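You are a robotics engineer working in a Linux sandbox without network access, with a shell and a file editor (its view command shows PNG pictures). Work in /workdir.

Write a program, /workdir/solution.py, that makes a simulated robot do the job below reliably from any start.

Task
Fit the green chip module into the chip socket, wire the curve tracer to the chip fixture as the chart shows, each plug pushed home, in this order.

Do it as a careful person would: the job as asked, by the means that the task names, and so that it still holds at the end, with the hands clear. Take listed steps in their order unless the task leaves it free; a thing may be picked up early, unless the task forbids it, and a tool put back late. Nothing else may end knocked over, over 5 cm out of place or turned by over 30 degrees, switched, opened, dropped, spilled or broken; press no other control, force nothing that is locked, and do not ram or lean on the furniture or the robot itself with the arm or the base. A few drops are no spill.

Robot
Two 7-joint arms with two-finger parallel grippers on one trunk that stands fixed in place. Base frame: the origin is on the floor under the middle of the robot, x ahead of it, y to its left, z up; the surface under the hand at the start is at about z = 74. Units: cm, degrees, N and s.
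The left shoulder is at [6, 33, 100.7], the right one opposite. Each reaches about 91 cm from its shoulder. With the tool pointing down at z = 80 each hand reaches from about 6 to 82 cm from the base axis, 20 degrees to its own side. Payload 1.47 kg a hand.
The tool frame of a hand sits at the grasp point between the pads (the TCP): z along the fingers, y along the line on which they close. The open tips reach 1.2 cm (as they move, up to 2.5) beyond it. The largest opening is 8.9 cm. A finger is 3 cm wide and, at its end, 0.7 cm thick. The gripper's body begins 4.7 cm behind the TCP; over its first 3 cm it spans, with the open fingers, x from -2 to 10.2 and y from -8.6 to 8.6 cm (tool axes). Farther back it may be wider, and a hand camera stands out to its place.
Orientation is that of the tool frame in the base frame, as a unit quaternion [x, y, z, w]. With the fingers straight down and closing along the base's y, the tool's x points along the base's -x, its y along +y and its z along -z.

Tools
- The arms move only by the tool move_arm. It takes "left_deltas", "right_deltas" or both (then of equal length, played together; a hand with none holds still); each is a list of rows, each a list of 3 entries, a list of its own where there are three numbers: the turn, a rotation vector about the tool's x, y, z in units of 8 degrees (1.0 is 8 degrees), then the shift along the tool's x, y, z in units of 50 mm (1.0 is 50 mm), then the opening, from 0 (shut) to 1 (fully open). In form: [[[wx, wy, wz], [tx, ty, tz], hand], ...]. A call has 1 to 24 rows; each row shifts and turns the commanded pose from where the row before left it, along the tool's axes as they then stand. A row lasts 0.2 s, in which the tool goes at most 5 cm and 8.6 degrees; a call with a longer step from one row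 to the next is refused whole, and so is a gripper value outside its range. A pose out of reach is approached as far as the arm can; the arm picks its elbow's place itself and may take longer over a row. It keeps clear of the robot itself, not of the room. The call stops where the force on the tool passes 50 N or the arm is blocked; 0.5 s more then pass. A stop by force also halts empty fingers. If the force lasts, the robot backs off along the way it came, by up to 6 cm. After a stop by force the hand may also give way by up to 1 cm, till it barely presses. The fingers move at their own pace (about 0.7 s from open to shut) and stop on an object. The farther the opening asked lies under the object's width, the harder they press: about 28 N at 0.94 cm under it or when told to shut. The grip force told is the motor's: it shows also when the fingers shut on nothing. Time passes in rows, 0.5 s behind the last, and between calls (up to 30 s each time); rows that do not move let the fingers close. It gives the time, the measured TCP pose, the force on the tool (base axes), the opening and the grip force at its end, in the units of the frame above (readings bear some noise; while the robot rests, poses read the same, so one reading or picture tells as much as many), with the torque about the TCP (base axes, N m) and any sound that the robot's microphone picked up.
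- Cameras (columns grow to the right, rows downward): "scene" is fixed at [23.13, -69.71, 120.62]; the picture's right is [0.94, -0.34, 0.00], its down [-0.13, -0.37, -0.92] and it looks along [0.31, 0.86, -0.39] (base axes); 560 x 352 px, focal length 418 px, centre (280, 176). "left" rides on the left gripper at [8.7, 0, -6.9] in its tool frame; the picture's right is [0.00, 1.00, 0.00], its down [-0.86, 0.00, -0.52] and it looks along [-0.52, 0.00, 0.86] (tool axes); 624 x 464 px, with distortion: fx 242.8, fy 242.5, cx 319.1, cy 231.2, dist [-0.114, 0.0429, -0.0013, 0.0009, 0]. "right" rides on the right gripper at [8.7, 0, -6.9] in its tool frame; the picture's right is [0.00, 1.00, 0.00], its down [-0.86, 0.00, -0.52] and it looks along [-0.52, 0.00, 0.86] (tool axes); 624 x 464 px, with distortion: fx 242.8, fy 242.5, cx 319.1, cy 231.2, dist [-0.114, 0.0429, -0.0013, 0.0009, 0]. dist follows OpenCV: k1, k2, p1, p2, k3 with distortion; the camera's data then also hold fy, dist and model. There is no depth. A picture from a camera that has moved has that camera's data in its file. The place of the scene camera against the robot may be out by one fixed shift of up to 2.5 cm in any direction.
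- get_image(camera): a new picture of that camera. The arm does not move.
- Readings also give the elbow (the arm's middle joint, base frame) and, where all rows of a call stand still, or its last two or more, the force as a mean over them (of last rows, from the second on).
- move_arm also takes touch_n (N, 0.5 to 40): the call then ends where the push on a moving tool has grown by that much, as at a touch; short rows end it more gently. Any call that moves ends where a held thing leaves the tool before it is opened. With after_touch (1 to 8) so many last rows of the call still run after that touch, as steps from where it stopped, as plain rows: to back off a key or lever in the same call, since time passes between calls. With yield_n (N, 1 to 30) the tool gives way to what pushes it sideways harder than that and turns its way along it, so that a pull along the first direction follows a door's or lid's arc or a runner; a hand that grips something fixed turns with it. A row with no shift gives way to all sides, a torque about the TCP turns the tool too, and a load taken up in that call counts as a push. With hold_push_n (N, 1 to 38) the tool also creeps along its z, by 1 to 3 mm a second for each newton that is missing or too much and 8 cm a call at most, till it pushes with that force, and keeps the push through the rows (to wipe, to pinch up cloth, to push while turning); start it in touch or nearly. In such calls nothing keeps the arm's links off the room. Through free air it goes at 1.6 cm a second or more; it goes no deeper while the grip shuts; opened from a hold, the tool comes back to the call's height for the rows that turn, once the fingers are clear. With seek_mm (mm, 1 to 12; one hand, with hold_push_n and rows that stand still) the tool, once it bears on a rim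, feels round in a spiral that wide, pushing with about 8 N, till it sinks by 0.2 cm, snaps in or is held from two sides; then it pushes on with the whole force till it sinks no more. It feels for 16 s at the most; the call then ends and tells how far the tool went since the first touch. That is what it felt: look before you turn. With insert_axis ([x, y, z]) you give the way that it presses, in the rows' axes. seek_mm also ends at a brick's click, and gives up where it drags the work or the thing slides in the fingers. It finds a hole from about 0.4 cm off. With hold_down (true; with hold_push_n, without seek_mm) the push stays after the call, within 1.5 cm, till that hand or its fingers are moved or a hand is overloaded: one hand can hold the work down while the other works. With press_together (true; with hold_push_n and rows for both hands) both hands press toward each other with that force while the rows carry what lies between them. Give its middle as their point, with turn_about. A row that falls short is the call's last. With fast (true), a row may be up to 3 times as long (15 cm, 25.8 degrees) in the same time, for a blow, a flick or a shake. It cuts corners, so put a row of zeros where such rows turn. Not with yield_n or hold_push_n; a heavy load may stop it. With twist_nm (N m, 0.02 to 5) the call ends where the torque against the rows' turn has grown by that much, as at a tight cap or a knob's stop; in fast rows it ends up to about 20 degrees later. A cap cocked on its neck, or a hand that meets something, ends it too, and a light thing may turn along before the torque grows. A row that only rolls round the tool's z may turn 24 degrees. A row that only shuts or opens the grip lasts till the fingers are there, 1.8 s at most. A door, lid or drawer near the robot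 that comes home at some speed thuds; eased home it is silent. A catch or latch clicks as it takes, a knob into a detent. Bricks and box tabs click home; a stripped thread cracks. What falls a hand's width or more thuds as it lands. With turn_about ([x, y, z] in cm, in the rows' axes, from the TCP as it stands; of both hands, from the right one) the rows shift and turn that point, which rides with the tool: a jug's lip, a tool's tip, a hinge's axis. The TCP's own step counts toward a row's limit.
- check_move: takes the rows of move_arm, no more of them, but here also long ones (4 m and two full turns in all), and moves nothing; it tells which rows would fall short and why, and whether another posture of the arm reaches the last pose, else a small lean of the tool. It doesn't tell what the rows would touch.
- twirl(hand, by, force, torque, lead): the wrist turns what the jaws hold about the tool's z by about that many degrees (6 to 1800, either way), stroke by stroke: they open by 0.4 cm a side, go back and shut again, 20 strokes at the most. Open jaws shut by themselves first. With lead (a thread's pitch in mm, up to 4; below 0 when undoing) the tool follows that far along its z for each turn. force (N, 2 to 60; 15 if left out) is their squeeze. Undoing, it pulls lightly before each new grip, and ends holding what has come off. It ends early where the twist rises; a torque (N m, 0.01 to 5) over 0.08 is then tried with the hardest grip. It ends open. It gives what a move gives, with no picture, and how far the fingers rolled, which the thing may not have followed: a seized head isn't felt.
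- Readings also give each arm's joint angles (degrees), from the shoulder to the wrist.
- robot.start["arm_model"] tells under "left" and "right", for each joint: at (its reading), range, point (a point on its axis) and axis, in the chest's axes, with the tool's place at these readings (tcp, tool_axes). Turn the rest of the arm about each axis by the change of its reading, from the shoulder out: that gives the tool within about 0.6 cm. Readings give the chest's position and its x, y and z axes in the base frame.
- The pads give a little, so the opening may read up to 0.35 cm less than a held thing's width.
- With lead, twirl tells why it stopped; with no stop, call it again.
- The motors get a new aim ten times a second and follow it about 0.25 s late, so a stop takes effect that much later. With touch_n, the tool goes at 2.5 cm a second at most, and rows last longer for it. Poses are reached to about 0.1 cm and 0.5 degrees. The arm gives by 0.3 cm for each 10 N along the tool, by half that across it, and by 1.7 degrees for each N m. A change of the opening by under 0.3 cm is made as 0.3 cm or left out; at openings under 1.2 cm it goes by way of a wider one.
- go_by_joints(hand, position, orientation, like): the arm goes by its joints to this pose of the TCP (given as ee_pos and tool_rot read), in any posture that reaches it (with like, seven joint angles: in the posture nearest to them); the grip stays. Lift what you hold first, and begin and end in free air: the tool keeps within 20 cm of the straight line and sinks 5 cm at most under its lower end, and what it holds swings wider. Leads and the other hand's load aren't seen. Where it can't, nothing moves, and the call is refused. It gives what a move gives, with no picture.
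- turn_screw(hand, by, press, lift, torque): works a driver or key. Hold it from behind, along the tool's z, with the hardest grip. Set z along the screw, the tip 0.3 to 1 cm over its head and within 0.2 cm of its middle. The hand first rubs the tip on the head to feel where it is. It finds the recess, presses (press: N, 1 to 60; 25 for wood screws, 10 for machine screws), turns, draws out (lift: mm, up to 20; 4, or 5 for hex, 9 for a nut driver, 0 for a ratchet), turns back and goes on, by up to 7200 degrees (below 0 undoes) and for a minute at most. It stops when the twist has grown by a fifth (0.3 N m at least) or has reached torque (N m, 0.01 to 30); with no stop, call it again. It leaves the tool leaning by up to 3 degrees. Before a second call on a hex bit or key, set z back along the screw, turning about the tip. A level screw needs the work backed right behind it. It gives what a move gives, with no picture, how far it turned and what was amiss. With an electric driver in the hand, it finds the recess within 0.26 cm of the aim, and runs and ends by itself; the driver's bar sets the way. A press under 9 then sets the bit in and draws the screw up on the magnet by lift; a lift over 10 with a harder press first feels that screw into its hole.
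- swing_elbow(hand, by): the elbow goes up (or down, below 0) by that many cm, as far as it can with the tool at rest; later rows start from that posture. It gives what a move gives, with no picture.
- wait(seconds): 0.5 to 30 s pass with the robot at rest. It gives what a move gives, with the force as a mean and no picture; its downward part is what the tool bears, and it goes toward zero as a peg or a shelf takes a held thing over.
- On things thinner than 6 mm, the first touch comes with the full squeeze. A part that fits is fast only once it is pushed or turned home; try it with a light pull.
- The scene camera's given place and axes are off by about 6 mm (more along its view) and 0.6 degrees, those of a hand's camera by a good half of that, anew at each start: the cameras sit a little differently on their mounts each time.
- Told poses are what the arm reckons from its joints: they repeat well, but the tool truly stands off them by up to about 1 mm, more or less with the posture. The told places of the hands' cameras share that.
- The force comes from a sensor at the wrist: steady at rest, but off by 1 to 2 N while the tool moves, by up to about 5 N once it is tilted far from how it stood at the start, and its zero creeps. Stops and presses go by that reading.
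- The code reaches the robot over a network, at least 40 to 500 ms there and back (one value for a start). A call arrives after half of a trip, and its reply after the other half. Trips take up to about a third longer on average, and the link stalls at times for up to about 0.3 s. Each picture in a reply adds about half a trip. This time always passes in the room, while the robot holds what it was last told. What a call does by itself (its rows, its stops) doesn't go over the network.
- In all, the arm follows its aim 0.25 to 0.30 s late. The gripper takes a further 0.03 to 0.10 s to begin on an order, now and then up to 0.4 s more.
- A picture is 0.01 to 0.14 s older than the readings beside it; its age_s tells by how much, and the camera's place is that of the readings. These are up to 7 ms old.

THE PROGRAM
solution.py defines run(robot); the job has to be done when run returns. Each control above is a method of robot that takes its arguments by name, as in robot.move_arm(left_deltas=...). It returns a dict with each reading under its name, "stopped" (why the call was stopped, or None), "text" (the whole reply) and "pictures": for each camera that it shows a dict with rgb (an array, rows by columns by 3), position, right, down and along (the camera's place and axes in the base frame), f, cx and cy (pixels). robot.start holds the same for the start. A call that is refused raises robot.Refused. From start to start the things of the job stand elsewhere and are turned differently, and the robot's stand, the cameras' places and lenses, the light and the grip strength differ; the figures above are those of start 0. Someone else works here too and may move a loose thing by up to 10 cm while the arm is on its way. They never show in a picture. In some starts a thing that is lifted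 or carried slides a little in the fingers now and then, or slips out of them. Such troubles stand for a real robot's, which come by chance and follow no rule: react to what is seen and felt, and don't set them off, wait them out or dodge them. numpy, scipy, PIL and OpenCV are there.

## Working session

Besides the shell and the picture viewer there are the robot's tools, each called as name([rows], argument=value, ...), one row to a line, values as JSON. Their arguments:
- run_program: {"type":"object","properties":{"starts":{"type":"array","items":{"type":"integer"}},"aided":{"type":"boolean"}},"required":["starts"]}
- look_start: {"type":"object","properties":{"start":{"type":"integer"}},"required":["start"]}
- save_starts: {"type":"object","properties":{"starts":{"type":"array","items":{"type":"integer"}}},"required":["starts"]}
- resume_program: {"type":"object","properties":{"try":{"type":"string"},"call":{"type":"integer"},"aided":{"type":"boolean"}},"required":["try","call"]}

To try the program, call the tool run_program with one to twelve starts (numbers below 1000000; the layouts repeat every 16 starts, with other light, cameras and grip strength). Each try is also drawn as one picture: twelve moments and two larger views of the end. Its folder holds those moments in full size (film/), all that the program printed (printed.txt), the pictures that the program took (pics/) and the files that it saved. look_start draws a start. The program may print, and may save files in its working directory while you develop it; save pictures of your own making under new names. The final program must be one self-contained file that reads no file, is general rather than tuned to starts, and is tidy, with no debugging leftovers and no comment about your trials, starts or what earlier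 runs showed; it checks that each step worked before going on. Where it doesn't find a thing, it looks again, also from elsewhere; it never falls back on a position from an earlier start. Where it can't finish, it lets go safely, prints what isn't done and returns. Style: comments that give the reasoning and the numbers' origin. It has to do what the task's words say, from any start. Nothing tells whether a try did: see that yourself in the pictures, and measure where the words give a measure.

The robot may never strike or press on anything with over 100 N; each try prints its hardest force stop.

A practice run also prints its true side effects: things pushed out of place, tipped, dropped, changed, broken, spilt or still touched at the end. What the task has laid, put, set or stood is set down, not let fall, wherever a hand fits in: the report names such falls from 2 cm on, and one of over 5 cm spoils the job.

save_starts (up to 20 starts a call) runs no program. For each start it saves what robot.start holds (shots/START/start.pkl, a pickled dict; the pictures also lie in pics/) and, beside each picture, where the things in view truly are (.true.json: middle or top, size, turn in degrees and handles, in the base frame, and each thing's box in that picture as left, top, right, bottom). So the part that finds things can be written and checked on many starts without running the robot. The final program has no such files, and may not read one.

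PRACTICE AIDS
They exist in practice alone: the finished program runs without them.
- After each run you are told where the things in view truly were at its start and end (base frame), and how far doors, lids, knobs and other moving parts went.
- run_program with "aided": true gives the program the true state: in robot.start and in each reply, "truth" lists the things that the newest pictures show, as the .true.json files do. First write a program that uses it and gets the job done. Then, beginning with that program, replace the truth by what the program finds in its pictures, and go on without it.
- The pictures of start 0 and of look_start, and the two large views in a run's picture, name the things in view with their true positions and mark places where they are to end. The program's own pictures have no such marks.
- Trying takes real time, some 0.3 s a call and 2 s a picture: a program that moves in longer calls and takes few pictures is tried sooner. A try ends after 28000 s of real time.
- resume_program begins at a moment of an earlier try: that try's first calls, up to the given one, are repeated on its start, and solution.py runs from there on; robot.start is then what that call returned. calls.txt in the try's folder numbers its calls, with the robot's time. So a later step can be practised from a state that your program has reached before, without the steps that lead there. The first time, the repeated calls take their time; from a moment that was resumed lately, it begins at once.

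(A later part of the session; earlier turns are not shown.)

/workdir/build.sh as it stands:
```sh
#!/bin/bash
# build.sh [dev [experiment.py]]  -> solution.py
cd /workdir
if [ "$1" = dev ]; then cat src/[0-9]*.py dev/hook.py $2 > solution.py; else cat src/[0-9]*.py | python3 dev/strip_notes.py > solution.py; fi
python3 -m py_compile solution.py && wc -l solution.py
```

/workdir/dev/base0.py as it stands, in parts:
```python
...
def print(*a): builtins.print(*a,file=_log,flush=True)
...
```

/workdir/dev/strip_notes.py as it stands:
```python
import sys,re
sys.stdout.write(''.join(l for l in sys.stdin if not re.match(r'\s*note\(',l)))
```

View /workdir/v/ends.png

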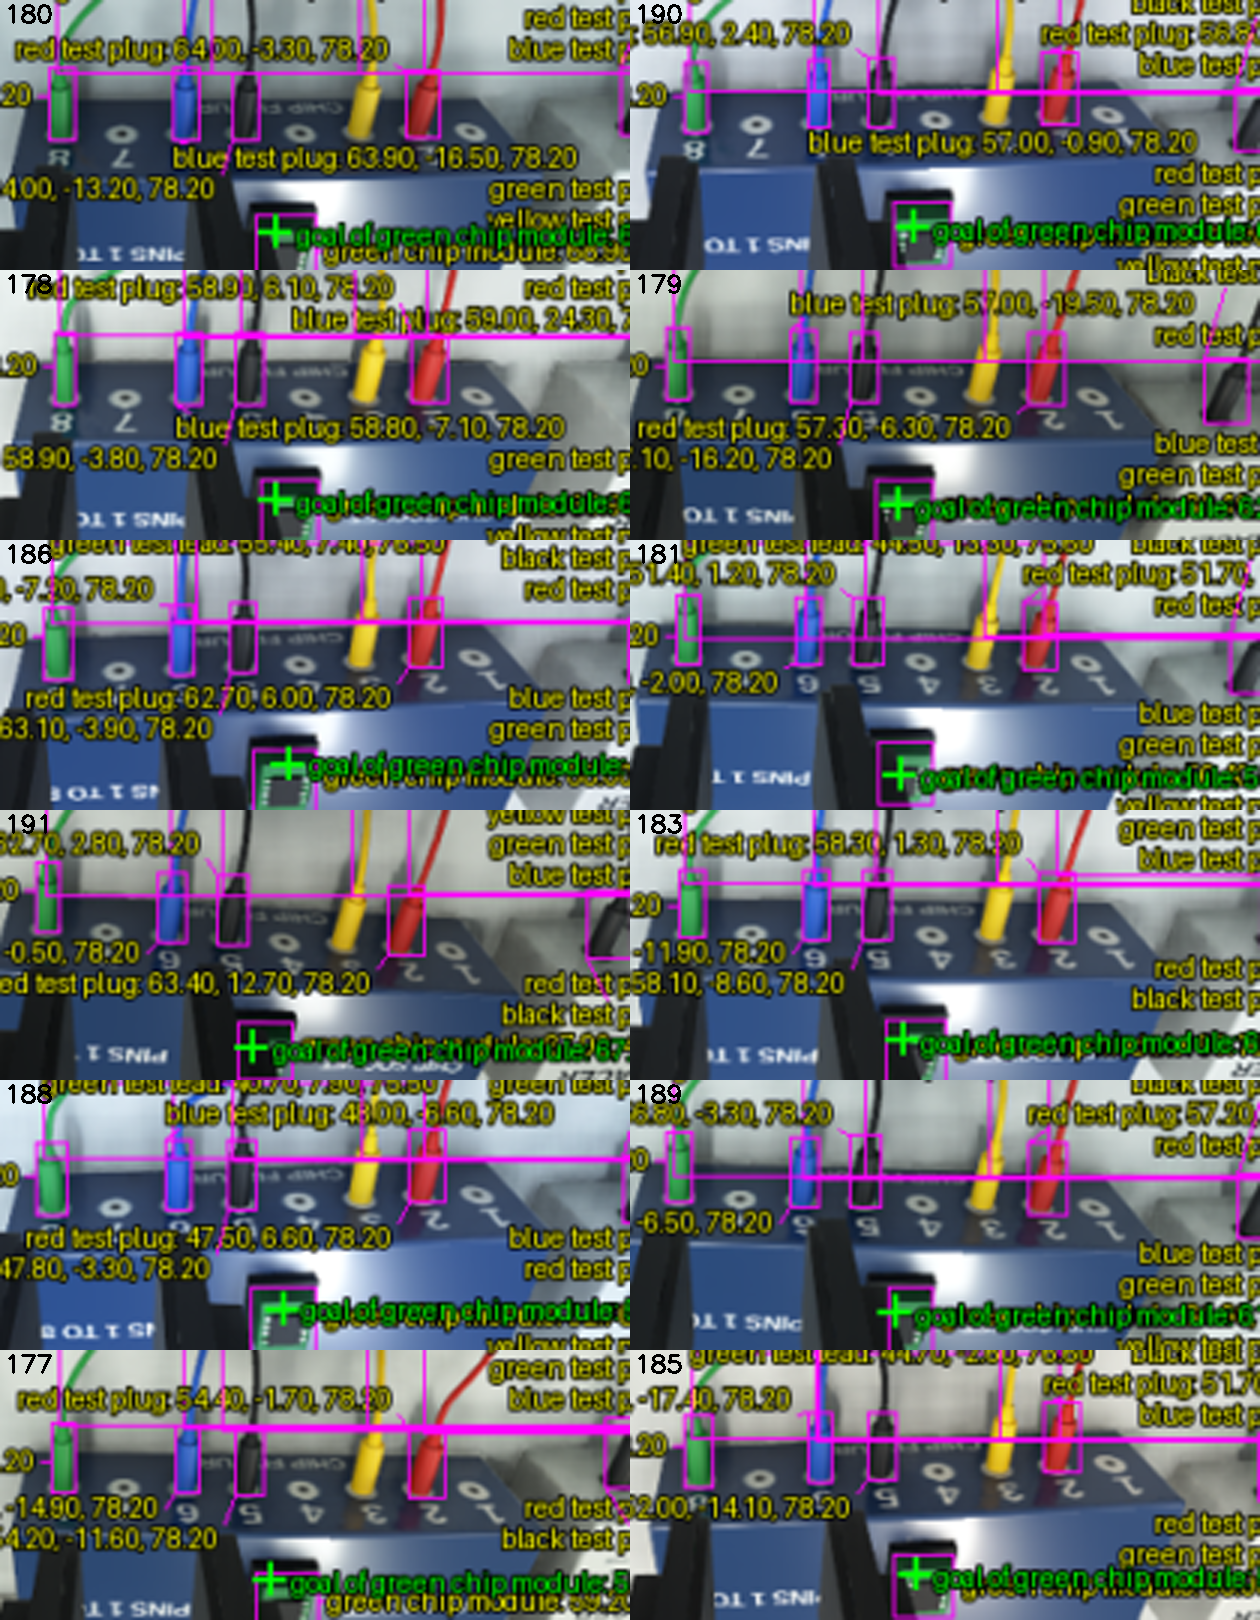

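```bash
cd /workdir; cp -r src v/src_039; ./build.sh dev
```

```text
1858 solution.py
```

run_program(starts=[185,192,198,200,203,201,194,195])

```text
start 185: the program ran to its end; ended at 748 s after 504 calls; force stops 0; side effects: none; picture: runs/040_start185/film.png
truly, at the start (base frame, cm): green chip module middle [47.4, -39.4, 74.9], turned 44.0 degrees; chip socket top [56.9, -12.3, 82.2], turned -88.0 degrees; blue test lead middle [34.1, 3.1, 74.2]; blue test plug middle [33.7, 30.2, 74.6], turned 1.0 degrees; blue test plug middle [34.4, -23.9, 74.6], turned -179.0 degrees; red test lead middle [40.0, 10.6, 74.2]; red test plug middle [45.1, 37.1, 74.6], turned 169.0 degrees; red test plug middle [35.1, -15.6, 74.6], turned -2.0 degrees; green test lead middle [39.6, 4.5, 74.3]; green test plug middle [38.4, 31.4, 74.6], turned -178.0 degrees; green test plug middle [40.3, -22.5, 74.6], turned 2.0 degrees; black test lead middle [45.1, -1.6, 74.2]; black test plug middle [44.3, 25.4, 74.6], turned 172.0 degrees; black test plug middle [45.9, -28.6, 74.6], turned 54.0 degrees; yellow test lead middle [50.8, 3.1, 74.2]; yellow test plug middle [51.3, 30.1, 74.6], turned 3.0 degrees
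truly, at the end (base frame, cm): green chip module middle [56.9, -12.3, 83.1], turned 92.0 degrees; chip socket top [56.9, -12.3, 82.2], turned -88.0 degrees; blue test lead middle [41.1, -1.3, 76.1]; blue test plug middle [53.9, 14.3, 78.2], turned 55.0 degrees; blue test plug middle [52.1, -17.4, 78.2], turned -113.0 degrees; red test lead middle [41.0, 11.7, 75.7]; red test plug middle [54.1, 26.9, 78.2], turned 86.0 degrees; red test plug middle [51.7, -4.2, 78.2], turned 94.0 degrees; green test lead middle [44.8, -2.5, 76.6]; green test plug middle [54.0, 18.5, 78.2], turned -85.0 degrees; green test plug middle [52.4, -24.0, 78.2], turned 97.0 degrees; black test lead middle [42.0, -5.3, 76.1]; black test plug middle [53.9, 10.1, 78.2], turned 88.0 degrees; black test plug middle [52.0, -14.1, 78.2], turned -87.0 degrees; yellow test lead middle [41.0, 7.0, 75.5]; yellow test plug middle [54.0, 22.7, 78.2], turned -90.0 degrees
Chart: red to jack 2, yellow to jack 3, green to jack 8, blue to jack 6, black to jack 5
Done.

start 192: the program ran to its end; ended at 986 s after 521 calls; force stops 0; side effects: none; picture: runs/040_start192/film.png
truly, at the start (base frame, cm): green chip module middle [64.9, -23.2, 74.9], turned -63.0 degrees; chip socket top [62.2, -0.3, 82.2], turned -86.0 degrees; blue test lead middle [36.0, 7.6, 74.2]; blue test plug middle [36.1, 34.6, 74.6], turned 0.0 degrees; blue test plug middle [35.8, -19.5, 74.6], turned 179.0 degrees; red test lead middle [41.4, 22.1, 74.2]; red test plug middle [39.4, 49.1, 74.6], turned -176.0 degrees; red test plug middle [43.6, -4.8, 74.6], turned 5.0 degrees; green test lead middle [56.0, 22.0, 74.2]; green test plug middle [57.9, 48.4, 74.6], turned 178.0 degrees; green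 test plug middle [53.4, -4.0, 74.6], turned 14.0 degrees; black test lead middle [51.6, 10.0, 74.2]; black test plug middle [51.8, 37.0, 74.6], turned 168.0 degrees; black test plug middle [51.7, -17.1, 74.6], turned 19.0 degrees; yellow test lead middle [55.4, 15.0, 74.3]; yellow test plug middle [55.2, 42.1, 74.6], turned 177.0 degrees
truly, at the end (base frame, cm): green chip module middle [62.2, -0.4, 83.1], turned 94.0 degrees; chip socket top [62.2, -0.3, 82.2], turned -86.0 degrees; blue test lead middle [45.9, 9.2, 75.9]; blue test plug middle [59.0, 24.3, 78.2], turned 86.0 degrees; blue test plug middle [57.6, -5.6, 78.2], turned 100.0 degrees; red test lead middle [45.5, 22.6, 75.7]; red test plug middle [59.0, 36.9, 78.2], turned 89.0 degrees; red test plug middle [56.6, 7.6, 78.2], turned -88.0 degrees; green test lead middle [50.1, 8.9, 75.6]; green test plug middle [58.9, 28.5, 78.2], turned -82.0 degrees; green test plug middle [58.1, -12.2, 78.2], turned -87.0 degrees; black test lead middle [45.9, 7.1, 75.6]; black test plug middle [59.0, 20.1, 78.2], turned 72.0 degrees; black test plug middle [57.3, -2.3, 78.2], turned -89.0 degrees; yellow test lead middle [47.3, 15.7, 75.8]; yellow test plug middle [59.0, 32.7, 78.2], turned 89.0 degrees
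Chart: red to jack 2, yellow to jack 3, green to jack 8, blue to jack 6, black to jack 5
Done.

start 198: the program ran to its end; ended at 835 s after 482 calls; force stops 0; side effects: none; picture: runs/040_start198/film.png
truly, at the start (base frame, cm): green chip module middle [59.2, -18.3, 74.9], turned 72.0 degrees; chip socket top [62.3, -0.6, 82.2], turned -94.0 degrees; blue test lead middle [36.4, 2.2, 74.2]; blue test plug middle [36.5, 29.2, 74.6], turned 0.0 degrees; blue test plug middle [36.2, -24.9, 74.6], turned 179.0 degrees; red test lead middle [39.9, 10.2, 74.3]; red test plug middle [42.9, 37.0, 74.6], turned -25.0 degrees; red test plug middle [38.4, -16.8, 74.6], turned 177.0 degrees; green test lead middle [43.0, 20.3, 74.2]; green test plug middle [39.9, 47.2, 74.6], turned -177.0 degrees; green test plug middle [46.2, -6.5, 74.6], turned 12.0 degrees; black test lead middle [51.9, 4.9, 74.2]; black test plug middle [52.6, 31.8, 74.6], turned 129.0 degrees; black test plug middle [51.5, -22.0, 74.6], turned 177.0 degrees; yellow test lead middle [49.2, 11.7, 74.3]; yellow test plug middle [49.2, 38.3, 74.6], turned 4.0 degrees
truly, at the end (base frame, cm): green chip module middle [62.4, -0.5, 83.1], turned 86.0 degrees; chip socket top [62.3, -0.6, 82.2], turned -94.0 degrees; blue test lead middle [45.5, 10.5, 76.0]; blue test plug middle [58.9, 24.3, 78.2], turned -89.0 degrees; blue test plug middle [57.0, -5.2, 78.2], turned -95.0 degrees; red test lead middle [45.9, 22.4, 75.7]; red test plug middle [59.0, 36.9, 78.2], turned 88.0 degrees; red test plug middle [57.8, 8.0, 78.2], turned -95.0 degrees; green test lead middle [48.3, 8.9, 76.4]; green test plug middle [59.0, 28.5, 78.2], turned 89.0 degrees; green test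 plug middle [56.6, -11.8, 78.2], turned 88.0 degrees; black test lead middle [45.5, 7.0, 75.7]; black test plug middle [59.0, 20.1, 78.2], turned -88.0 degrees; black test plug middle [57.2, -1.9, 78.2], turned 102.0 degrees; yellow test lead middle [46.0, 17.4, 75.5]; yellow test plug middle [59.0, 32.7, 78.2], turned 47.0 degrees
Chart: red to jack 2, yellow to jack 3, green to jack 8, blue to jack 6, black to jack 5
Done.

start 200: the program ran to its end; ended at 1159 s after 662 calls; force stops 0; side effects: none; picture: runs/040_start200/film.png
truly, at the start (base frame, cm): green chip module middle [46.5, -37.1, 74.9], turned -67.0 degrees; chip socket top [67.0, -11.2, 82.2], turned -93.0 degrees; blue test lead middle [51.9, 13.2, 74.3]; blue test plug middle [55.2, 40.0, 74.6], turned -5.0 degrees; blue test plug middle [47.1, -13.4, 74.6], turned 171.0 degrees; red test lead middle [45.1, 14.1, 74.2]; red test plug middle [44.5, 41.1, 74.6], turned -179.0 degrees; red test plug middle [45.8, -12.9, 74.6], turned 0.0 degrees; green test lead middle [48.7, 3.6, 74.2]; green test plug middle [46.4, 30.6, 74.6], turned -177.0 degrees; green test plug middle [51.0, -23.3, 74.6], turned 8.0 degrees; black test lead middle [54.0, -5.4, 74.2]; black test plug middle [53.9, 21.6, 74.6], turned 170.0 degrees; black test plug middle [54.2, -32.5, 74.6], turned 53.0 degrees; yellow test lead middle [59.2, -0.5, 74.2]; yellow test plug middle [58.8, 26.5, 74.6], turned 5.0 degrees
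truly, at the end (base frame, cm): green chip module middle [68.5, -11.8, 83.1], turned 93.0 degrees; chip socket top [68.5, -11.8, 82.2], turned -87.0 degrees; blue test lead middle [53.2, 1.4, 76.0]; blue test plug middle [63.9, 14.3, 78.2], turned -81.0 degrees; blue test plug middle [63.7, -17.0, 78.2], turned -87.0 degrees; red test lead middle [51.4, 13.1, 75.9]; red test plug middle [63.9, 26.9, 78.2], turned -88.0 degrees; red test plug middle [62.9, -3.9, 78.2], turned -87.0 degrees; green test lead middle [55.3, -2.5, 76.5]; green test plug middle [64.0, 18.5, 78.2], turned -88.0 degrees; green test plug middle [64.1, -23.6, 78.2], turned -88.0 degrees; black test lead middle [53.9, -6.9, 76.1]; black test plug middle [64.0, 10.1, 78.2], turned 89.0 degrees; black test plug middle [63.2, -13.7, 78.2], turned -86.0 degrees; yellow test lead middle [51.5, 7.0, 75.4]; yellow test plug middle [63.9, 22.7, 78.2], turned -88.0 degrees
Chart: red to jack 2, yellow to jack 3, green to jack 8, blue to jack 6, black to jack 5
Done.

start 203: the program ran to its end; ended at 881 s after 508 calls; force stops 0; side effects: none; picture: runs/040_start203/film.png
truly, at the start (base frame, cm): green chip module middle [55.9, -37.5, 74.9], turned -163.0 degrees; chip socket top [67.7, -11.0, 82.2], turned -87.0 degrees; blue test lead middle [43.5, -1.1, 74.2]; blue test plug middle [43.8, 25.9, 74.6], turned 0.0 degrees; blue test plug middle [43.1, -28.2, 74.6], turned 179.0 degrees; red test lead middle [48.0, 7.7, 74.2]; red test plug middle [47.6, 34.7, 74.6], turned -180.0 degrees; red test plug middle [48.5, -19.4, 74.6], turned 2.0 degrees; green test lead middle [51.3, 14.4, 74.2]; green test plug middle [50.6, 41.4, 74.6], turned -180.0 degrees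; green test plug middle [52.1, -12.7, 74.6], turned 4.0 degrees; black test lead middle [55.1, -1.7, 74.2]; black test plug middle [54.6, 25.3, 74.6], turned 175.0 degrees; black test plug middle [55.6, -28.8, 74.6], turned 41.0 degrees; yellow test lead middle [62.6, 14.8, 74.2]; yellow test plug middle [65.2, 41.7, 74.6], turned -1.0 degrees
truly, at the end (base frame, cm): green chip module middle [67.7, -11.0, 83.1], turned -87.0 degrees; chip socket top [67.7, -11.0, 82.2], turned -87.0 degrees; blue test lead middle [51.2, -0.8, 76.0]; blue test plug middle [64.0, 14.3, 78.2], turned -89.0 degrees; blue test plug middle [63.0, -16.2, 78.2], turned -88.0 degrees; red test lead middle [51.0, 11.4, 75.5]; red test plug middle [64.1, 26.9, 78.2], turned 88.0 degrees; red test plug middle [62.3, -3.0, 78.2], turned -89.0 degrees; green test lead middle [54.8, -1.8, 76.8]; green test plug middle [63.9, 18.5, 78.2], turned 89.0 degrees; green test plug middle [63.3, -22.8, 78.2], turned -88.0 degrees; black test lead middle [50.7, -2.3, 75.6]; black test plug middle [63.9, 10.1, 78.2], turned -87.0 degrees; black test plug middle [62.8, -12.9, 78.2], turned -90.0 degrees; yellow test lead middle [53.7, 10.4, 75.5]; yellow test plug middle [64.0, 22.7, 78.2], turned 91.0 degrees
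Chart: red to jack 2, yellow to jack 3, green to jack 8, blue to jack 6, black to jack 5
Done.

start 201: the program ran to its end; ended at 710 s after 468 calls; force stops 0; side effects: none; picture: runs/040_start201/film.png
truly, at the start (base frame, cm): green chip module middle [47.4, -39.4, 74.9], turned 44.0 degrees; chip socket top [56.9, -12.3, 82.2], turned -88.0 degrees; blue test lead middle [34.1, 3.1, 74.2]; blue test plug middle [33.7, 30.2, 74.6], turned 1.0 degrees; blue test plug middle [34.4, -23.9, 74.6], turned -179.0 degrees; red test lead middle [40.0, 10.6, 74.2]; red test plug middle [45.1, 37.1, 74.6], turned 169.0 degrees; red test plug middle [35.1, -15.6, 74.6], turned -2.0 degrees; green test lead middle [39.6, 4.5, 74.3]; green test plug middle [38.4, 31.4, 74.6], turned -178.0 degrees; green test plug middle [40.3, -22.5, 74.6], turned 2.0 degrees; black test lead middle [45.1, -1.6, 74.2]; black test plug middle [44.3, 25.4, 74.6], turned 172.0 degrees; black test plug middle [45.9, -28.6, 74.6], turned 54.0 degrees; yellow test lead middle [50.8, 3.1, 74.2]; yellow test plug middle [51.3, 30.1, 74.6], turned 3.0 degrees
truly, at the end (base frame, cm): green chip module middle [56.9, -12.3, 83.1], turned 92.0 degrees; chip socket top [56.9, -12.3, 82.2], turned -88.0 degrees; blue test lead middle [41.1, -1.2, 75.9]; blue test plug middle [54.0, 14.3, 78.2], turned -89.0 degrees; blue test plug middle [52.1, -17.4, 78.2], turned -88.0 degrees; red test lead middle [40.8, 11.9, 75.6]; red test plug middle [54.0, 26.9, 78.2], turned 89.0 degrees; red test plug middle [51.6, -4.2, 78.2], turned -89.0 degrees; green test lead middle [44.9, -2.5, 76.8]; green test plug middle [54.0, 18.5, 78.2], turned 89.0 degrees; green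 test plug middle [52.4, -24.0, 78.2], turned 94.0 degrees; black test lead middle [41.0, -4.0, 75.5]; black test plug middle [53.9, 10.1, 78.2], turned 87.0 degrees; black test plug middle [52.0, -14.1, 78.2], turned -78.0 degrees; yellow test lead middle [42.5, 6.1, 75.5]; yellow test plug middle [54.0, 22.7, 78.2], turned -89.0 degrees
Chart: red to jack 2, yellow to jack 3, green to jack 8, blue to jack 6, black to jack 5
Done.

start 194: the program ran to its end; ended at 858 s after 547 calls; force stops 0; side effects: none; picture: runs/040_start194/film.png
truly, at the start (base frame, cm): green chip module middle [44.0, -26.9, 74.9], turned 145.0 degrees; chip socket top [63.9, -2.2, 82.2], turned -90.0 degrees; blue test lead middle [46.3, 24.0, 74.2]; blue test plug middle [47.1, 51.0, 74.6], turned -5.0 degrees; blue test plug middle [43.8, -2.9, 74.6], turned 175.0 degrees; red test lead middle [39.1, 14.1, 74.2]; red test plug middle [36.0, 41.0, 74.6], turned -174.0 degrees; red test plug middle [42.4, -12.8, 74.6], turned 7.0 degrees; green test lead middle [45.1, 11.6, 74.3]; green test plug middle [45.3, 37.9, 74.6], turned -17.0 degrees; green test plug middle [45.7, -15.3, 74.6], turned 179.0 degrees; black test lead middle [51.3, 10.5, 74.2]; black test plug middle [51.8, 37.5, 74.6], turned 172.0 degrees; black test plug middle [50.7, -16.5, 74.6], turned 39.0 degrees; yellow test lead middle [58.8, 3.1, 74.2]; yellow test plug middle [56.9, 30.1, 74.6], turned 47.0 degrees
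truly, at the end (base frame, cm): green chip module middle [63.9, -2.2, 83.1], turned -90.0 degrees; chip socket top [63.9, -2.2, 82.2], turned -90.0 degrees; blue test lead middle [47.2, 9.6, 76.1]; blue test plug middle [59.0, 24.3, 78.2], turned 89.0 degrees; blue test plug middle [58.8, -7.1, 78.2], turned -91.0 degrees; red test lead middle [46.8, 21.3, 75.7]; red test plug middle [58.9, 36.9, 78.2], turned 89.0 degrees; red test plug middle [59.0, 6.1, 78.2], turned -92.0 degrees; green test lead middle [50.4, 7.7, 76.6]; green test plug middle [58.9, 28.5, 78.2], turned 90.0 degrees; green test plug middle [58.9, -13.7, 78.2], turned 91.0 degrees; black test lead middle [47.7, 6.6, 75.6]; black test plug middle [58.9, 20.1, 78.2], turned -74.0 degrees; black test plug middle [58.9, -3.8, 78.2], turned -90.0 degrees; yellow test lead middle [48.1, 15.4, 75.5]; yellow test plug middle [58.9, 32.7, 78.2], turned -87.0 degrees
Chart: red to jack 2, yellow to jack 3, green to jack 8, blue to jack 6, black to jack 5
Done.

start 195: the program ran to its end; ended at 939 s after 583 calls; force stops 0; side effects: none; picture: runs/040_start195/film.png
truly, at the start (base frame, cm): green chip module middle [60.3, -32.2, 74.9], turned 6.0 degrees; chip socket top [62.0, -14.6, 82.3], turned -92.0 degrees; blue test lead middle [38.1, 6.7, 74.2]; blue test plug middle [37.0, 33.7, 74.6], turned 3.0 degrees; blue test plug middle [39.0, -20.3, 74.6], turned -178.0 degrees; red test lead middle [50.9, 7.2, 74.3]; red test plug middle [47.9, 33.5, 74.6], turned -5.0 degrees; red test plug middle [53.0, -19.2, 74.6], turned 179.0 degrees; green test lead middle [49.8, -10.1, 74.3]; green test plug middle [45.5, 15.8, 74.6], turned -7.0 degrees; green test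 plug middle [54.3, -36.5, 74.6], turned -170.0 degrees; black test lead middle [50.3, -1.9, 74.2]; black test plug middle [51.7, 25.1, 74.6], turned -174.0 degrees; black test plug middle [48.5, -28.8, 74.6], turned 4.0 degrees; yellow test lead middle [60.0, -14.0, 74.2]; yellow test plug middle [56.5, 12.9, 74.6], turned 52.0 degrees
truly, at the end (base frame, cm): green chip module middle [62.0, -14.6, 83.1], turned 88.0 degrees; chip socket top [62.0, -14.6, 82.2], turned -92.0 degrees; blue test lead middle [45.6, -2.9, 76.2]; blue test plug middle [59.0, 9.3, 78.2], turned -89.0 degrees; blue test plug middle [56.8, -19.4, 78.2], turned -94.0 degrees; red test lead middle [46.4, 7.9, 75.7]; red test plug middle [59.0, 21.9, 78.2], turned -87.0 degrees; red test plug middle [57.2, -6.2, 78.2], turned -92.0 degrees; green test lead middle [48.2, -5.9, 76.1]; green test plug middle [58.9, 13.5, 78.2], turned -89.0 degrees; green test plug middle [56.6, -26.0, 78.2], turned 146.0 degrees; black test lead middle [47.7, -2.5, 75.9]; black test plug middle [58.9, 5.1, 78.2], turned 89.0 degrees; black test plug middle [56.9, -16.1, 78.2], turned -92.0 degrees; yellow test lead middle [45.5, 3.2, 75.8]; yellow test plug middle [59.0, 17.7, 78.2], turned -88.0 degrees
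Chart: red to jack 2, yellow to jack 3, green to jack 8, blue to jack 6, black to jack 5
Done.
```

```bash
cd /workdir; ./build.sh; python3 - <<'E'
import re,glob,numpy as np,collections
for f in sorted(glob.glob('runs/040_*/log.txt'))+['runs/035_start121/log.txt','runs/035_start137/log.txt']:
    try: L=open(f).read().split('\n')
    except OSError: continue
    best=collections.defaultdict(float)
    for l in L:
        m=re.match(r'(\d+) \[.*?\] [LR] (\S+).* F \[(.*?)\]',l)
        if m:
            k='/'.join(m.group(2).split('/')[:2]); best[k]=max(best[k],np.linalg.norm(eval(m.group(3))))
    print(f[5:17],{k:round(v) for k,v in sorted(best.items(),key=lambda kv:-kv[1])[:5]})
E
./sm 040 200 | cut -c1-170 | head -70
```

```text
1776 solution.py
040_start185 {'press/push_home': 27, 'press/seat_chip': 22, 'twist/work_in': 16, 'feel_along/feel': 8, 'twist/push_home': 7}
040_start192 {'press/seat_chip': 22, 'twist/work_in': 14, 'seat_chip/fetch_chip': 8, 'feel_along/feel': 7, 'ease/push_home': 7}
040_start194 {'press/seat_chip': 23, 'twist/work_in': 15, 'front_lifted': 14, 'press/front_lifted': 10, 'grip/front_lifted': 8}
040_start195 {'press/seat_chip': 23, 'twist/work_in': 16, 'front_lifted': 13, 'press/front_lifted': 10, 'feel_along/feel': 8}
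040_start198 {'press/seat_chip': 22, 'twist/work_in': 15, 'feel_along/feel': 7, 'ease/push_home': 6, 'enter/insert': 4}
040_start200 {'press/push_home': 32, 'twist/work_in': 27, 'press/seat_chip': 22, 'ease/push_home': 11, 'feel_along/feel': 10}
040_start201 {'press/seat_chip': 22, 'twist/work_in': 14, 'feel_along/feel': 7, 'ease/push_home': 6, 'rake/pick_plug': 5}
040_start203 {'press/seat_chip': 22, 'enter/insert': 16, 'twist/work_in': 15, 'feel_along/feel': 8, 'ease/push_home': 6}
035_start137 {'press/seat_chip': 23, 'twist/work_in': 15, 'rake/pick_plug': 11, 'feel_along/feel': 6, 'ease/push_home': 6}
== 200
PRINT Chart: red to jack 2, yellow to jack 3, green to jack 8, blue to jack 6, black to jack 5;chip pressed 1.75 [-1.9 -0.9 21.8]
next black
   carried True [0. 0.8 -0.1] 1.23;sighted True [65.42 18.58 -0.14];touch at 0.29;home True depth 1.49 [-11.4 1.8 1.1]
next yellow
   carried True [0.1 0. -0.1] 1.23;sighted True [65.46 18.61 -0.];touch at 0.29;seek to 0.86 [-0. -0. 0.02];home True depth 1.27 [-8.3 -0.9 0.2]
next blue
   carried True [-0.1 0.3 0.] 1.23;sighted True [65.41 18.57 -0.12];touch at 0.01;home True depth 1.32 [-11.9 1.9 0.8]
next green
   carried True [0. -0.2 -0.1] 1.23;sighted True [65.37 18.55 -0.08];touch at 0.41;home True depth 1.48 [-6.2 -0.2 0.4]
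next red
   carried True [0.2 0.2 -0.1] 1.23;sighted True [65.44 18.58 -0.08];touch at 0.51;home True depth 1.32 [-4.8 -0.9 -0.9]
next red;lay red [-21.31 -2.39 0.]
   carried True [0.3 0. 0.2] 1.2;sighted True [63.2 -10.84 -2.59];touch at 0.42;home True depth 1.52 [-9.7 0.6 0.1]
next yellow;lay blue [-20.47 -3. 0.]
next yellow;lay yellow [-9.37 0.29 0.]
   carried True [0.3 -0.1 0.1] 1.2;sighted True [63.2 -10.85 -2.62];touch at 0.42;home True depth 1.42 [-11.1 -1.5 1.7]
next green
   carried True [-0.3 -0.1 0.6] 1.23;sighted True [63.21 -10.83 -2.61];touch at 0.41;home True depth 1.50 [-9.4 0.7 -0.2]
next blue
next blue
next blue
   carried True [0.5 0. -0.2] 1.23;sighted True [63.2 -10.83 -2.59];touch at 0.42;home True depth 1.48 [-8.7 0.8 -0.7]
next black;lay black [-7.04 -18.2 0.]
   carried True [-0.4 -0.2 -0.1] 1.2;sighted True [63.19 -10.83 -2.57];touch at 0.24;seek to 0.62 [0. 0.06 -0.4];sliding 0.75 [-16.5 -0.8 1.3];held down [7.86 9.38 10.72]
PRINT Done.;
```

```bash
cd /workdir; python3 - <<'E'
def seq(f):
    L=[l.split() for l in open(f) if l[0].isdigit()]
    return [(int(l[0]),float(l[1]),l[3]) for l in L]
a,b=seq('runs/039_start185/calls.txt'),seq('runs/040_start185/calls.txt')
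for i,(x,y) in enumerate(zip(a,b)):
    if x[2]!=y[2]: print('first difference',a[i-3:i+4],b[i-3:i+4]); break
ia=[x for x in a if x[2]!='move_arm']; ib=[x for x in b if x[2]!='move_arm']
print(' '.join(f'{n}{k[0]}' for n,t,k in ia)); print(' '.join(f'{n}{k[0]}' for n,t,k in ib))
E
grep -n "rake\|shove" runs/040_start185/log.txt | cut -c1-200 | head -20
```

```text
first difference [(46, 68.0, 'move_arm'), (47, 68.8, 'move_arm'), (48, 69.6, 'move_arm'), (49, 70.7, 'move_arm'), (50, 70.7, 'get_image'), (51, 73.5, 'move_arm'), (52, 73.6, 'get_image')] [(46, 55.0, 'move_arm'), (47, 56.0, 'move_arm'), (48, 56.9, 'move_arm'), (49, 57.0, 'get_image'), (50, 59.2, 'move_arm'), (51, 59.2, 'get_image'), (52, 59.9, 'get_image')]
2g 4g 5g 7g 9g 11g 12g 14g 16g 18g 20g 22g 24g 25c 27g 50g 52g 53g 54g 55c 57g 64g 84g 86g 87g 88c 90g 97g 125g 127g 128g 129c 131g 138g 165g 167g 168g 169c 171g 180g 181c 183g 194g 195c 197g 204g 233g 235g 236g 237c 239g 246g 271g 273g 274g 275c 277g 284g 302g 304g 305g 306c 308g 315g 316c 318g 329g 330c 332g 339g 360g 362g 363c 365g 376g 377g 378c 380g 387g 406g 408g 409g 410g 411c 413g 420g 450g 452g 453g 454c 456g 463g 484g 486g 488g 490g
2g 4g 5g 7g 9g 11g 12g 14g 16g 18g 20g 22g 24g 25c 27g 49g 51g 52g 53g 54c 56g 64g 84g 86g 87g 88c 90g 97g 124g 126g 127g 128c 130g 137g 164g 166g 167g 168c 170g 179g 180c 182g 193g 194c 196g 203g 238g 239c 258g 262g 264g 265g 266g 267c 269g 276g 301g 303g 304g 305g 306c 308g 316g 335g 337g 338g 339c 341g 347g 348c 350g 357g 378g 380g 381c 383g 394g 395g 396c 398g 406g 426g 428g 429g 430c 432g 439g 462g 464g 465g 466c 468g 475g 496g 498g 500g 502g
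430:  # rake [ 50.09 -19.68  74.6 ] gap 3.402902001008778 0.6 (-87.74958881349315, 0, 35)
431:342 [503/1065] R travel/rake/pick_plug 8  [50.95, -19.66, 78.51] F [1.1, -0.7, 0.8] w 0.0 j [69, 26, -51, -51]  
432:343 [505/1067] R rake/pick_plug 5 {'touch_n': 3} [50.99, -19.6, 76.62] F [1.6, -1.0, 2.1] w 0.0 j [65, 30, -47, -48]  
433:344 [508/1075] R rake/pick_plug 10 {'touch_n': 12} [46.36, -19.85, 76.53] F [1.3, -0.9, 0.6] w 0.0 j [75, 28, -51, -50]  
434:345 [508/1077] R rake/pick_plug 1  [46.83, -19.81, 78.08] F [1.1, -0.9, 0.6] w 0.0 j [78, 24, -55, -53]  
```

```bash
cd /workdir; python3 - <<'E'
def seq(f):
    L=[l.split() for l in open(f) if l[0].isdigit()]
    return [(int(l[0]),float(l[1]),l[3]) for l in L]
for name in ('039','040'):
    a=seq(f'runs/{name}_start185/calls.txt'); out=[]; line=''
    for p,x in zip(a,a[1:]):
        if x[2]=='get_image' and len(line)>70: out.append(line); line=''
        line+=(f' |{x[0]}g' if x[2]=='get_image' else ' c' if x[2]=='check_move' else f' {x[1]-p[1]:.1f}')
    print(name); print('\n'.join(out+[line]) if name=='039' else '\n'.join(out[2:6]))
E
sed -n '/^97 PIC/,/^124 PIC/p' runs/040_start185/log.txt | cut -c1-150
```

```text
039
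 1.6 1.4 1.9 |5g 2.2 |7g 1.6 |9g 1.2 |11g |12g 1.8 |14g 1.6 |16g 1.3 |18g 2.4
 |20g 2.7 |22g 1.7 |24g c 1.9 |27g 1.1 3.5 0.8 1.6 1.0 3.3 0.8 0.7 1.6 17.4 0.8 1.4 0.7 1.2 1.8 1.0 1.0 0.8 0.7 0.8 0.8 1.1
 |50g 2.8 |52g |53g |54g c 3.4 |57g 1.1 3.7 0.8 1.5 1.0 7.9 |64g 1.4 2.6 0.8 0.7 2.0 1.0 1.0 1.0 1.4 1.4 1.4 1.4 1.4 1.4 1.4 1.3 0.8 1.0 1.5
 |84g 1.5 |86g |87g c 3.4 |90g 1.2 3.8 0.8 1.5 1.3 11.1 |97g 1.4 2.6 0.7 1.1 2.0 1.0 0.9 1.4 1.5 1.3 1.4 1.4 1.3 1.4 1.4 1.4 1.3 1.4 1.4 1.3 1.4 1.4 1.4 1.3 0.8 1.4 1.6
 |125g 1.4 |127g |128g c 3.4 |131g 1.1 3.8 0.8 1.3 1.2 8.9 |138g 1.6 2.5 0.8 0.8 1.7 1.0 1.4 1.3 1.4 1.4 1.4 1.3 1.4 1.4 1.3 1.6 1.4 1.4 1.4 1.4 1.3 1.4 1.6 0.8 1.8 1.4
 |165g 1.3 |167g |168g c 3.1 |171g 1.3 3.7 0.8 1.5 0.8 1.1 1.4 3.9 |180g c 3.2
 |183g 1.6 3.6 0.8 1.6 1.1 4.2 1.5 1.6 1.0 3.8 |194g c 3.2 |197g 1.2 3.7 0.8 1.4 0.9 11.6
 |204g 1.4 2.7 0.7 0.8 2.1 0.9 1.4 1.4 1.4 1.4 1.5 1.4 1.4 1.4 1.3 1.4 1.4 1.4 1.3 1.4 1.3 1.4 1.4 1.4 1.3 0.8 1.6 1.4
 |233g 2.0 |235g |236g c 2.9 |239g 1.1 3.8 0.9 1.3 1.0 11.0 |246g 1.4 2.6 0.7 0.8 1.8 1.0 0.9 1.4 1.4 1.4 1.3 1.4 1.4 1.4 1.3 1.4 1.4 1.4 1.3 1.4 1.4 0.7 1.8 1.4
 |271g 2.1 |273g |274g c 4.4 |277g 1.3 3.8 0.7 1.6 1.0 8.7 |284g 1.4 2.6 0.8 0.8 1.7 1.0 0.9 1.4 1.4 1.4 1.3 1.4 1.4 1.4 0.7 1.0 1.4
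 |302g 1.4 |304g |305g c 3.7 |308g 2.9 1.9 0.8 2.6 0.7 4.0 |315g c 3.5 |318g 1.4 3.7 0.7 1.6 1.0 4.5 1.4 1.7 1.0 3.8
 |329g c 3.3 |332g 1.3 3.7 0.8 1.5 1.0 7.3 |339g 1.4 2.6 0.8 0.7 1.8 1.0 0.9 1.4 1.4 1.5 1.3 1.4 1.4 1.4 1.3 1.4 1.4 0.7 1.4 1.6
 |360g 1.4 |362g c 2.6 |365g 1.2 3.7 0.8 1.4 1.0 4.7 1.5 1.8 1.0 3.7 |376g
 |377g c 2.8 |380g 1.1 3.8 0.7 1.6 1.0 7.1 |387g 1.4 2.6 0.7 0.8 1.8 1.0 0.9 1.4 1.4 1.4 1.4 1.4 1.4 1.3 1.4 0.8 1.4 2.2
 |406g 1.4 3.8 |409g |410g c 3.0 |413g 1.2 3.8 0.8 1.3 1.0 10.7 |420g 1.4 2.6 0.8 0.7 1.7 1.0 0.9 1.0 1.5 1.3 1.4 1.4 1.3 1.4 1.4 1.3 1.4 1.4 1.3 1.4 1.4 1.4 1.3 1.4 1.4 1.6 0.7 1.9 1.3
 |450g 1.4 |452g |453g c 3.1 |456g 1.1 3.7 0.8 1.6 1.1 14.7 |463g 1.4 2.6 0.8 0.7 1.8 1.0 0.9 1.4 1.4 1.4 1.3 1.4 1.4 1.4 1.3 1.4 1.4 0.9 1.4 1.4
 |484g 1.3 |486g 0.9 |488g 1.2 |490g 1.6 2.2
040
 |49g 2.2 |51g |52g |53g c 3.4 |56g 1.4 3.8 0.8 1.9 0.8 1.1 7.9 |64g 1.4 2.6 0.8 0.8 1.8 0.9 1.5 1.4 1.3 1.4 1.4 1.4 1.3 1.4 1.4 1.4 0.7 1.0 1.5
 |84g 1.5 |86g |87g c 3.2 |90g 1.2 3.8 0.7 1.6 1.2 11.3 |97g 1.4 2.6 0.8 0.8 1.8 1.0 1.0 1.3 1.4 1.4 1.4 1.4 1.4 1.5 1.4 1.3 1.4 1.4 1.3 1.4 1.4 1.4 1.3 0.8 1.4 1.5
 |124g 1.6 |126g |127g c 3.3 |130g 1.2 3.8 0.7 1.4 1.2 9.0 |137g 1.5 2.5 0.8 0.8 2.0 1.0 0.9 1.0 1.6 1.3 1.5 1.5 1.3 1.4 1.4 1.3 1.4 1.4 1.4 1.4 1.3 1.4 1.6 0.8 1.4 1.3
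 |164g 1.2 |166g |167g c 3.3 |170g 1.5 3.6 0.8 1.7 0.8 1.0 1.5 4.0 |179g c 3.2
97 PIC 23 left sight/connect
  # sighted True [55.26 18.49  0.31]
98 [134/239] L enter/insert/connect 4  [49.3, 14.2, 85.19] F [0.3, 0.0, 0.0] w 1.21 j [41, 10, -18, -160]  
99 [137/246] L enter/insert/connect 2 {'touch_n': 6.0} [49.25, 14.31, 80.21] F [0.1, -0.2, -0.2] w 1.21 j [43, 16, -19, -162]  
100 [138/248] L enter/insert 1  [50.25, 14.23, 80.15] F [0.0, 0.1, -0.4] w 1.21 j [42, 18, -19, -163]  
101 [138/250] L enter/insert 1  [51.08, 14.29, 80.27] F [-0.1, -0.1, -0.5] w 1.21 j [41, 19, -19, -164]  
  # aim error [ 0.   -0.02 -0.07]
102 [140/255] L enter/insert 6 {'touch_n': 4} [51.9, 14.25, 80.16] F [0.6, -0.3, -0.1] w 1.21 j [40, 20, -18, -164] STOP 
  # touch at 0.23 [-0.    0.02  0.03] [ 0.7 -0.2  0.4]
103 [141/258] L feel_along/feel 2  [51.98, 14.25, 80.17] F [-3.7, 0.7, 1.8] w 1.21 j [40, 20, -18, -164]  
104 [142/260] L feel_along/feel 2  [52.11, 14.24, 80.15] F [-6.2, 0.9, 1.5] w 1.21 j [40, 20, -18, -164]  
105 [144/264] L twist/work_in/push_home 4  [52.25, 14.64, 80.19] F [-2.9, -1.8, -1.5] w 1.21 j [22, 18, -3, -175]  
106 [145/268] L twist/work_in/push_home 4  [52.41, 13.92, 80.15] F [-3.2, -1.3, -2.7] w 1.21 j [36, 22, -11, -149]  
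107 [146/273] L twist/work_in/push_home 4  [52.56, 14.57, 80.16] F [-5.5, -0.2, -0.3] w 1.21 j [21, 18, -2, -174]  
108 [148/277] L twist/work_in/push_home 4  [52.59, 13.91, 80.17] F [-8.9, 0.4, 1.2] w 1.21 j [34, 23, -9, -149]  
109 [149/280] L twist/work_in/push_home 4  [52.63, 14.6, 80.16] F [-3.0, -0.3, -2.7] w 1.21 j [19, 18, 0, -174]  
110 [150/284] L twist/work_in/push_home 4  [52.67, 13.94, 80.16] F [-10.9, 0.7, 2.2] w 1.21 j [35, 23, -10, -150]  
111 [152/289] L twist/work_in/push_home 4  [52.68, 14.62, 80.16] F [-5.0, -1.6, -1.8] w 1.21 j [20, 19, -1, -175]  
112 [153/294] L twist/work_in/push_home 4  [52.7, 13.92, 80.17] F [-9.6, 1.5, 1.4] w 1.21 j [33, 23, -9, -149]  
113 [155/298] L twist/work_in/push_home 4  [52.72, 14.59, 80.15] F [-5.9, -1.5, -1.8] w 1.21 j [18, 19, 0, -174]  
114 [156/301] L twist/work_in/push_home 4  [52.76, 13.9, 80.17] F [-10.2, 0.4, 0.5] w 1.21 j [35, 23, -10, -149]  
115 [158/305] L twist/work_in/push_home 4  [52.8, 14.62, 80.16] F [-10.0, 0.0, 0.4] w 1.21 j [20, 19, -1, -175]  
116 [159/309] L twist/work_in/push_home 4  [52.85, 13.9, 80.13] F [-8.8, -0.7, -0.5] w 1.21 j [34, 23, -9, -148]  
117 [160/313] L twist/work_in/push_home 4  [52.9, 14.61, 80.16] F [-8.3, 0.2, -0.4] w 1.21 j [18, 19, 0, -174]  
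118 [162/316] L twist/work_in/push_home 4  [52.95, 13.92, 80.16] F [-11.5, -0.1, 0.8] w 1.21 j [34, 24, -10, -149]  
119 [163/321] L twist/work_in/push_home 4  [53.02, 14.65, 80.14] F [-10.3, 1.4, 0.2] w 1.21 j [19, 19, 0, -175]  
120 [164/325] L twist/work_in/push_home 4  [53.07, 13.89, 80.17] F [-9.3, -0.9, -1.6] w 1.21 j [33, 24, -8, -148]  heard: snap
  # home True depth 1.38 [-9.2 -0.8 -1.1] [-0.    0.02  0.01]
121 [165/326] L ease/push_home 1  [53.06, 13.89, 80.15] F [-3.4, -0.9, -2.7] w 1.21 j [33, 24, -8, -148]  
122 [166/328] L grip/let_go/insert 1  [53.07, 13.89, 80.16] F [0.4, -0.1, -0.1] w 2.2 j [33, 24, -8, -148]  
123 [168/330] L travel/inspect/insert 4  [51.34, 19.32, 89.2] F [0.1, 0.2, 0.0] w 2.2 j [25, 6, -9, -164]  
124 PIC 24 left inspect/insert/connect
```

```bash
cd /workdir; cmp solution.py v/solution_039.py && echo clean; cat > solution.py <<'E'
def run(robot):
    s = robot.start
    print("stopped:", s.get("stopped"))
    print({k: s[k] for k in s if k.startswith("right_") and k[6:] in ("ee_pos", "contact_force", "gripper_width", "tool_rot")})
E
```

```text
clean
```

resume_program(try="039_start185", call=49)

```text
start 185: the program ran to its end; ended at 71 s after 0 calls; force stops 0; side effects: none; picture: runs/041_start185/film.png
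truly, at the start (base frame, cm): green chip module middle [47.4, -39.4, 74.9], turned 44.0 degrees; chip socket top [56.9, -12.3, 82.2], turned -88.0 degrees; blue test lead middle [34.1, 3.1, 74.2]; blue test plug middle [33.7, 30.2, 74.6], turned 1.0 degrees; blue test plug middle [34.4, -23.9, 74.6], turned -179.0 degrees; red test lead middle [40.0, 10.6, 74.2]; red test plug middle [45.1, 37.1, 74.6], turned 169.0 degrees; red test plug middle [35.1, -15.6, 74.6], turned -2.0 degrees; green test lead middle [39.6, 4.5, 74.3]; green test plug middle [38.4, 31.4, 74.6], turned -178.0 degrees; green test plug middle [40.3, -22.5, 74.6], turned 2.0 degrees; black test lead middle [45.1, -1.6, 74.2]; black test plug middle [44.3, 25.4, 74.6], turned 172.0 degrees; black test plug middle [45.9, -28.6, 74.6], turned 54.0 degrees; yellow test lead middle [50.8, 3.1, 74.2]; yellow test plug middle [51.3, 30.1, 74.6], turned 3.0 degrees
truly, at the end (base frame, cm): green chip module middle [56.9, -12.3, 83.1], turned 92.0 degrees; chip socket top [56.9, -12.3, 82.2], turned -88.0 degrees; blue test lead middle [34.1, 3.1, 74.2]; blue test plug middle [33.7, 30.2, 74.6], turned 1.0 degrees; blue test plug middle [34.4, -23.9, 74.6], turned -179.0 degrees; red test lead middle [40.0, 10.6, 74.2]; red test plug middle [45.1, 37.1, 74.6], turned 169.0 degrees; red test plug middle [35.1, -15.6, 74.6], turned -2.0 degrees; green test lead middle [39.6, 4.5, 74.3]; green test plug middle [38.4, 31.4, 74.6], turned -178.0 degrees; green test plug middle [40.3, -22.5, 74.6], turned 2.0 degrees; black test lead middle [45.1, -1.6, 74.2]; black test plug middle [44.3, 25.4, 74.6], turned 172.0 degrees; black test plug middle [45.9, -28.6, 74.6], turned 54.0 degrees; yellow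 test lead middle [50.8, 3.1, 74.2]; yellow test plug middle [51.3, 30.1, 74.6], turned 3.0 degrees
stopped: None
{'right_ee_pos': [57.01, -12.26, 95.12], 'right_tool_rot': [-0.021, 1.0, 0.0, 0.0], 'right_contact_force': [-0.1, -0.2, -0.3], 'right_gripper_width': 0.0}
```

resume_program(try="039_start185", call=312)

```text
start 185: the program ran to its end; ended at 466 s after 0 calls; force stops 0; side effects: w yellow lead b is still touched; picture: runs/042_start185/film.png
truly, at the start (base frame, cm): green chip module middle [47.4, -39.4, 74.9], turned 44.0 degrees; chip socket top [56.9, -12.3, 82.2], turned -88.0 degrees; blue test lead middle [34.1, 3.1, 74.2]; blue test plug middle [33.7, 30.2, 74.6], turned 1.0 degrees; blue test plug middle [34.4, -23.9, 74.6], turned -179.0 degrees; red test lead middle [40.0, 10.6, 74.2]; red test plug middle [45.1, 37.1, 74.6], turned 169.0 degrees; red test plug middle [35.1, -15.6, 74.6], turned -2.0 degrees; green test lead middle [39.6, 4.5, 74.3]; green test plug middle [38.4, 31.4, 74.6], turned -178.0 degrees; green test plug middle [40.3, -22.5, 74.6], turned 2.0 degrees; black test lead middle [45.1, -1.6, 74.2]; black test plug middle [44.3, 25.4, 74.6], turned 172.0 degrees; black test plug middle [45.9, -28.6, 74.6], turned 54.0 degrees; yellow test lead middle [50.8, 3.1, 74.2]; yellow test plug middle [51.3, 30.1, 74.6], turned 3.0 degrees
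truly, at the end (base frame, cm): green chip module middle [56.9, -12.3, 83.1], turned 92.0 degrees; chip socket top [56.9, -12.3, 82.2], turned -88.0 degrees; blue test lead middle [36.1, 1.9, 75.1]; blue test plug middle [54.0, 14.3, 78.2], turned -89.0 degrees; blue test plug middle [34.2, -22.2, 74.6], turned -174.0 degrees; red test lead middle [40.8, 11.8, 75.7]; red test plug middle [54.1, 26.9, 78.2], turned 87.0 degrees; red test plug middle [51.6, -4.2, 78.2], turned -89.0 degrees; green test lead middle [39.2, 3.2, 74.9]; green test plug middle [53.9, 18.5, 78.2], turned -86.0 degrees; green test plug middle [40.3, -21.9, 74.6], turned -162.0 degrees; black test lead middle [40.9, -4.7, 75.1]; black test plug middle [53.9, 10.1, 78.2], turned 83.0 degrees; yellow test lead middle [46.9, 5.2, 75.0]; yellow test plug middle [54.1, 22.7, 78.2], turned -89.0 degrees; yellow test plug middle [46.9, -20.1, 74.6], turned 166.0 degrees
stopped: None
{'right_ee_pos': [46.56, -19.56, 77.37], 'right_tool_rot': [0.658, 0.687, 0.224, 0.212], 'right_contact_force': [2.6, 1.4, 8.8], 'right_gripper_width': 0.0}
```

```bash
cd /workdir; cp solution.py v/probe.py; ./build.sh
```

```text
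1776 solution.py
```

```bash
cd /workdir; cmp solution.py v/solution_039.py && echo "clean build in place"; cat > solution.py <<'E'
def run(robot):
    s = robot.start
    print("stopped:", s.get("stopped"))
    print([l[:200] for l in s["text"].split("\n") if l and not l.startswith(("left_", "chest"))])
E
sed -n '34,39p;403,409p' runs/039_start185/calls.txt
```

```text
clean build in place
34 38.9 s move_arm
35 39.6 s move_arm
36 41.2 s move_arm
37 58.6 s move_arm
38 59.4 s move_arm
39 60.8 s move_arm
403 605.0 s move_arm
404 606.4 s move_arm
405 608.6 s move_arm
406 608.7 s get_image
407 610.1 s move_arm
408 613.9 s go_by_joints
409 614.0 s get_image
```

resume_program(try="039_start185", call=405)

```text
start 185: the program ran to its end; ended at 607 s after 0 calls; force stops 0; side effects: none; picture: runs/043_start185/film.png
truly, at the start (base frame, cm): green chip module middle [47.4, -39.4, 74.9], turned 44.0 degrees; chip socket top [56.9, -12.3, 82.2], turned -88.0 degrees; blue test lead middle [34.1, 3.1, 74.2]; blue test plug middle [33.7, 30.2, 74.6], turned 1.0 degrees; blue test plug middle [34.4, -23.9, 74.6], turned -179.0 degrees; red test lead middle [40.0, 10.6, 74.2]; red test plug middle [45.1, 37.1, 74.6], turned 169.0 degrees; red test plug middle [35.1, -15.6, 74.6], turned -2.0 degrees; green test lead middle [39.6, 4.5, 74.3]; green test plug middle [38.4, 31.4, 74.6], turned -178.0 degrees; green test plug middle [40.3, -22.5, 74.6], turned 2.0 degrees; black test lead middle [45.1, -1.6, 74.2]; black test plug middle [44.3, 25.4, 74.6], turned 172.0 degrees; black test plug middle [45.9, -28.6, 74.6], turned 54.0 degrees; yellow test lead middle [50.8, 3.1, 74.2]; yellow test plug middle [51.3, 30.1, 74.6], turned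 3.0 degrees
truly, at the end (base frame, cm): green chip module middle [56.9, -12.3, 83.1], turned 92.0 degrees; chip socket top [56.9, -12.3, 82.2], turned -88.0 degrees; blue test lead middle [36.0, 1.8, 75.0]; blue test plug middle [54.0, 14.3, 78.2], turned -89.0 degrees; blue test plug middle [34.0, -22.5, 74.6], turned -169.0 degrees; red test lead middle [40.8, 11.8, 75.7]; red test plug middle [54.1, 26.9, 78.2], turned 87.0 degrees; red test plug middle [51.6, -4.2, 78.2], turned -89.0 degrees; green test lead middle [39.2, 3.2, 74.9]; green test plug middle [53.9, 18.5, 78.2], turned -86.0 degrees; green test plug middle [40.3, -21.9, 74.6], turned -163.0 degrees; black test lead middle [40.9, -4.7, 75.1]; black test plug middle [53.9, 10.1, 78.2], turned 83.0 degrees; black test plug middle [46.6, -28.4, 74.6], turned -157.0 degrees; yellow test lead middle [47.0, 4.9, 74.9]; yellow test plug middle [54.1, 22.7, 78.2], turned -89.0 degrees
stopped: None
['time_s: 606.6', 'right_ee_pos: [44.7, -23.93, 90.06]', 'right_tool_rot: [-0.217, 0.976, 0.005, 0.005]', 'right_contact_force: [0.7, 0.4, 0.3]', 'right_wrist_torque: [-0.04, 0.09, -0.02]', 'right_gripper_width: 2.2', 'right_gripper_force: 0.0', 'right_joint angles: [91.4, -34.4, -72.7, 136.3, -37.8, 60.4, -162.7]', 'right_elbow: [11.39, -48.08, 125.81]', "right joints allow a turn about the tool's z of: [360.0, -30.0]"]
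```

```bash
cd /workdir; cp solution.py v/probe.py; ./build.sh; cmp solution.py v/solution_039.py && echo "clean build restored"
```

```text
1776 solution.py
clean build restored
```

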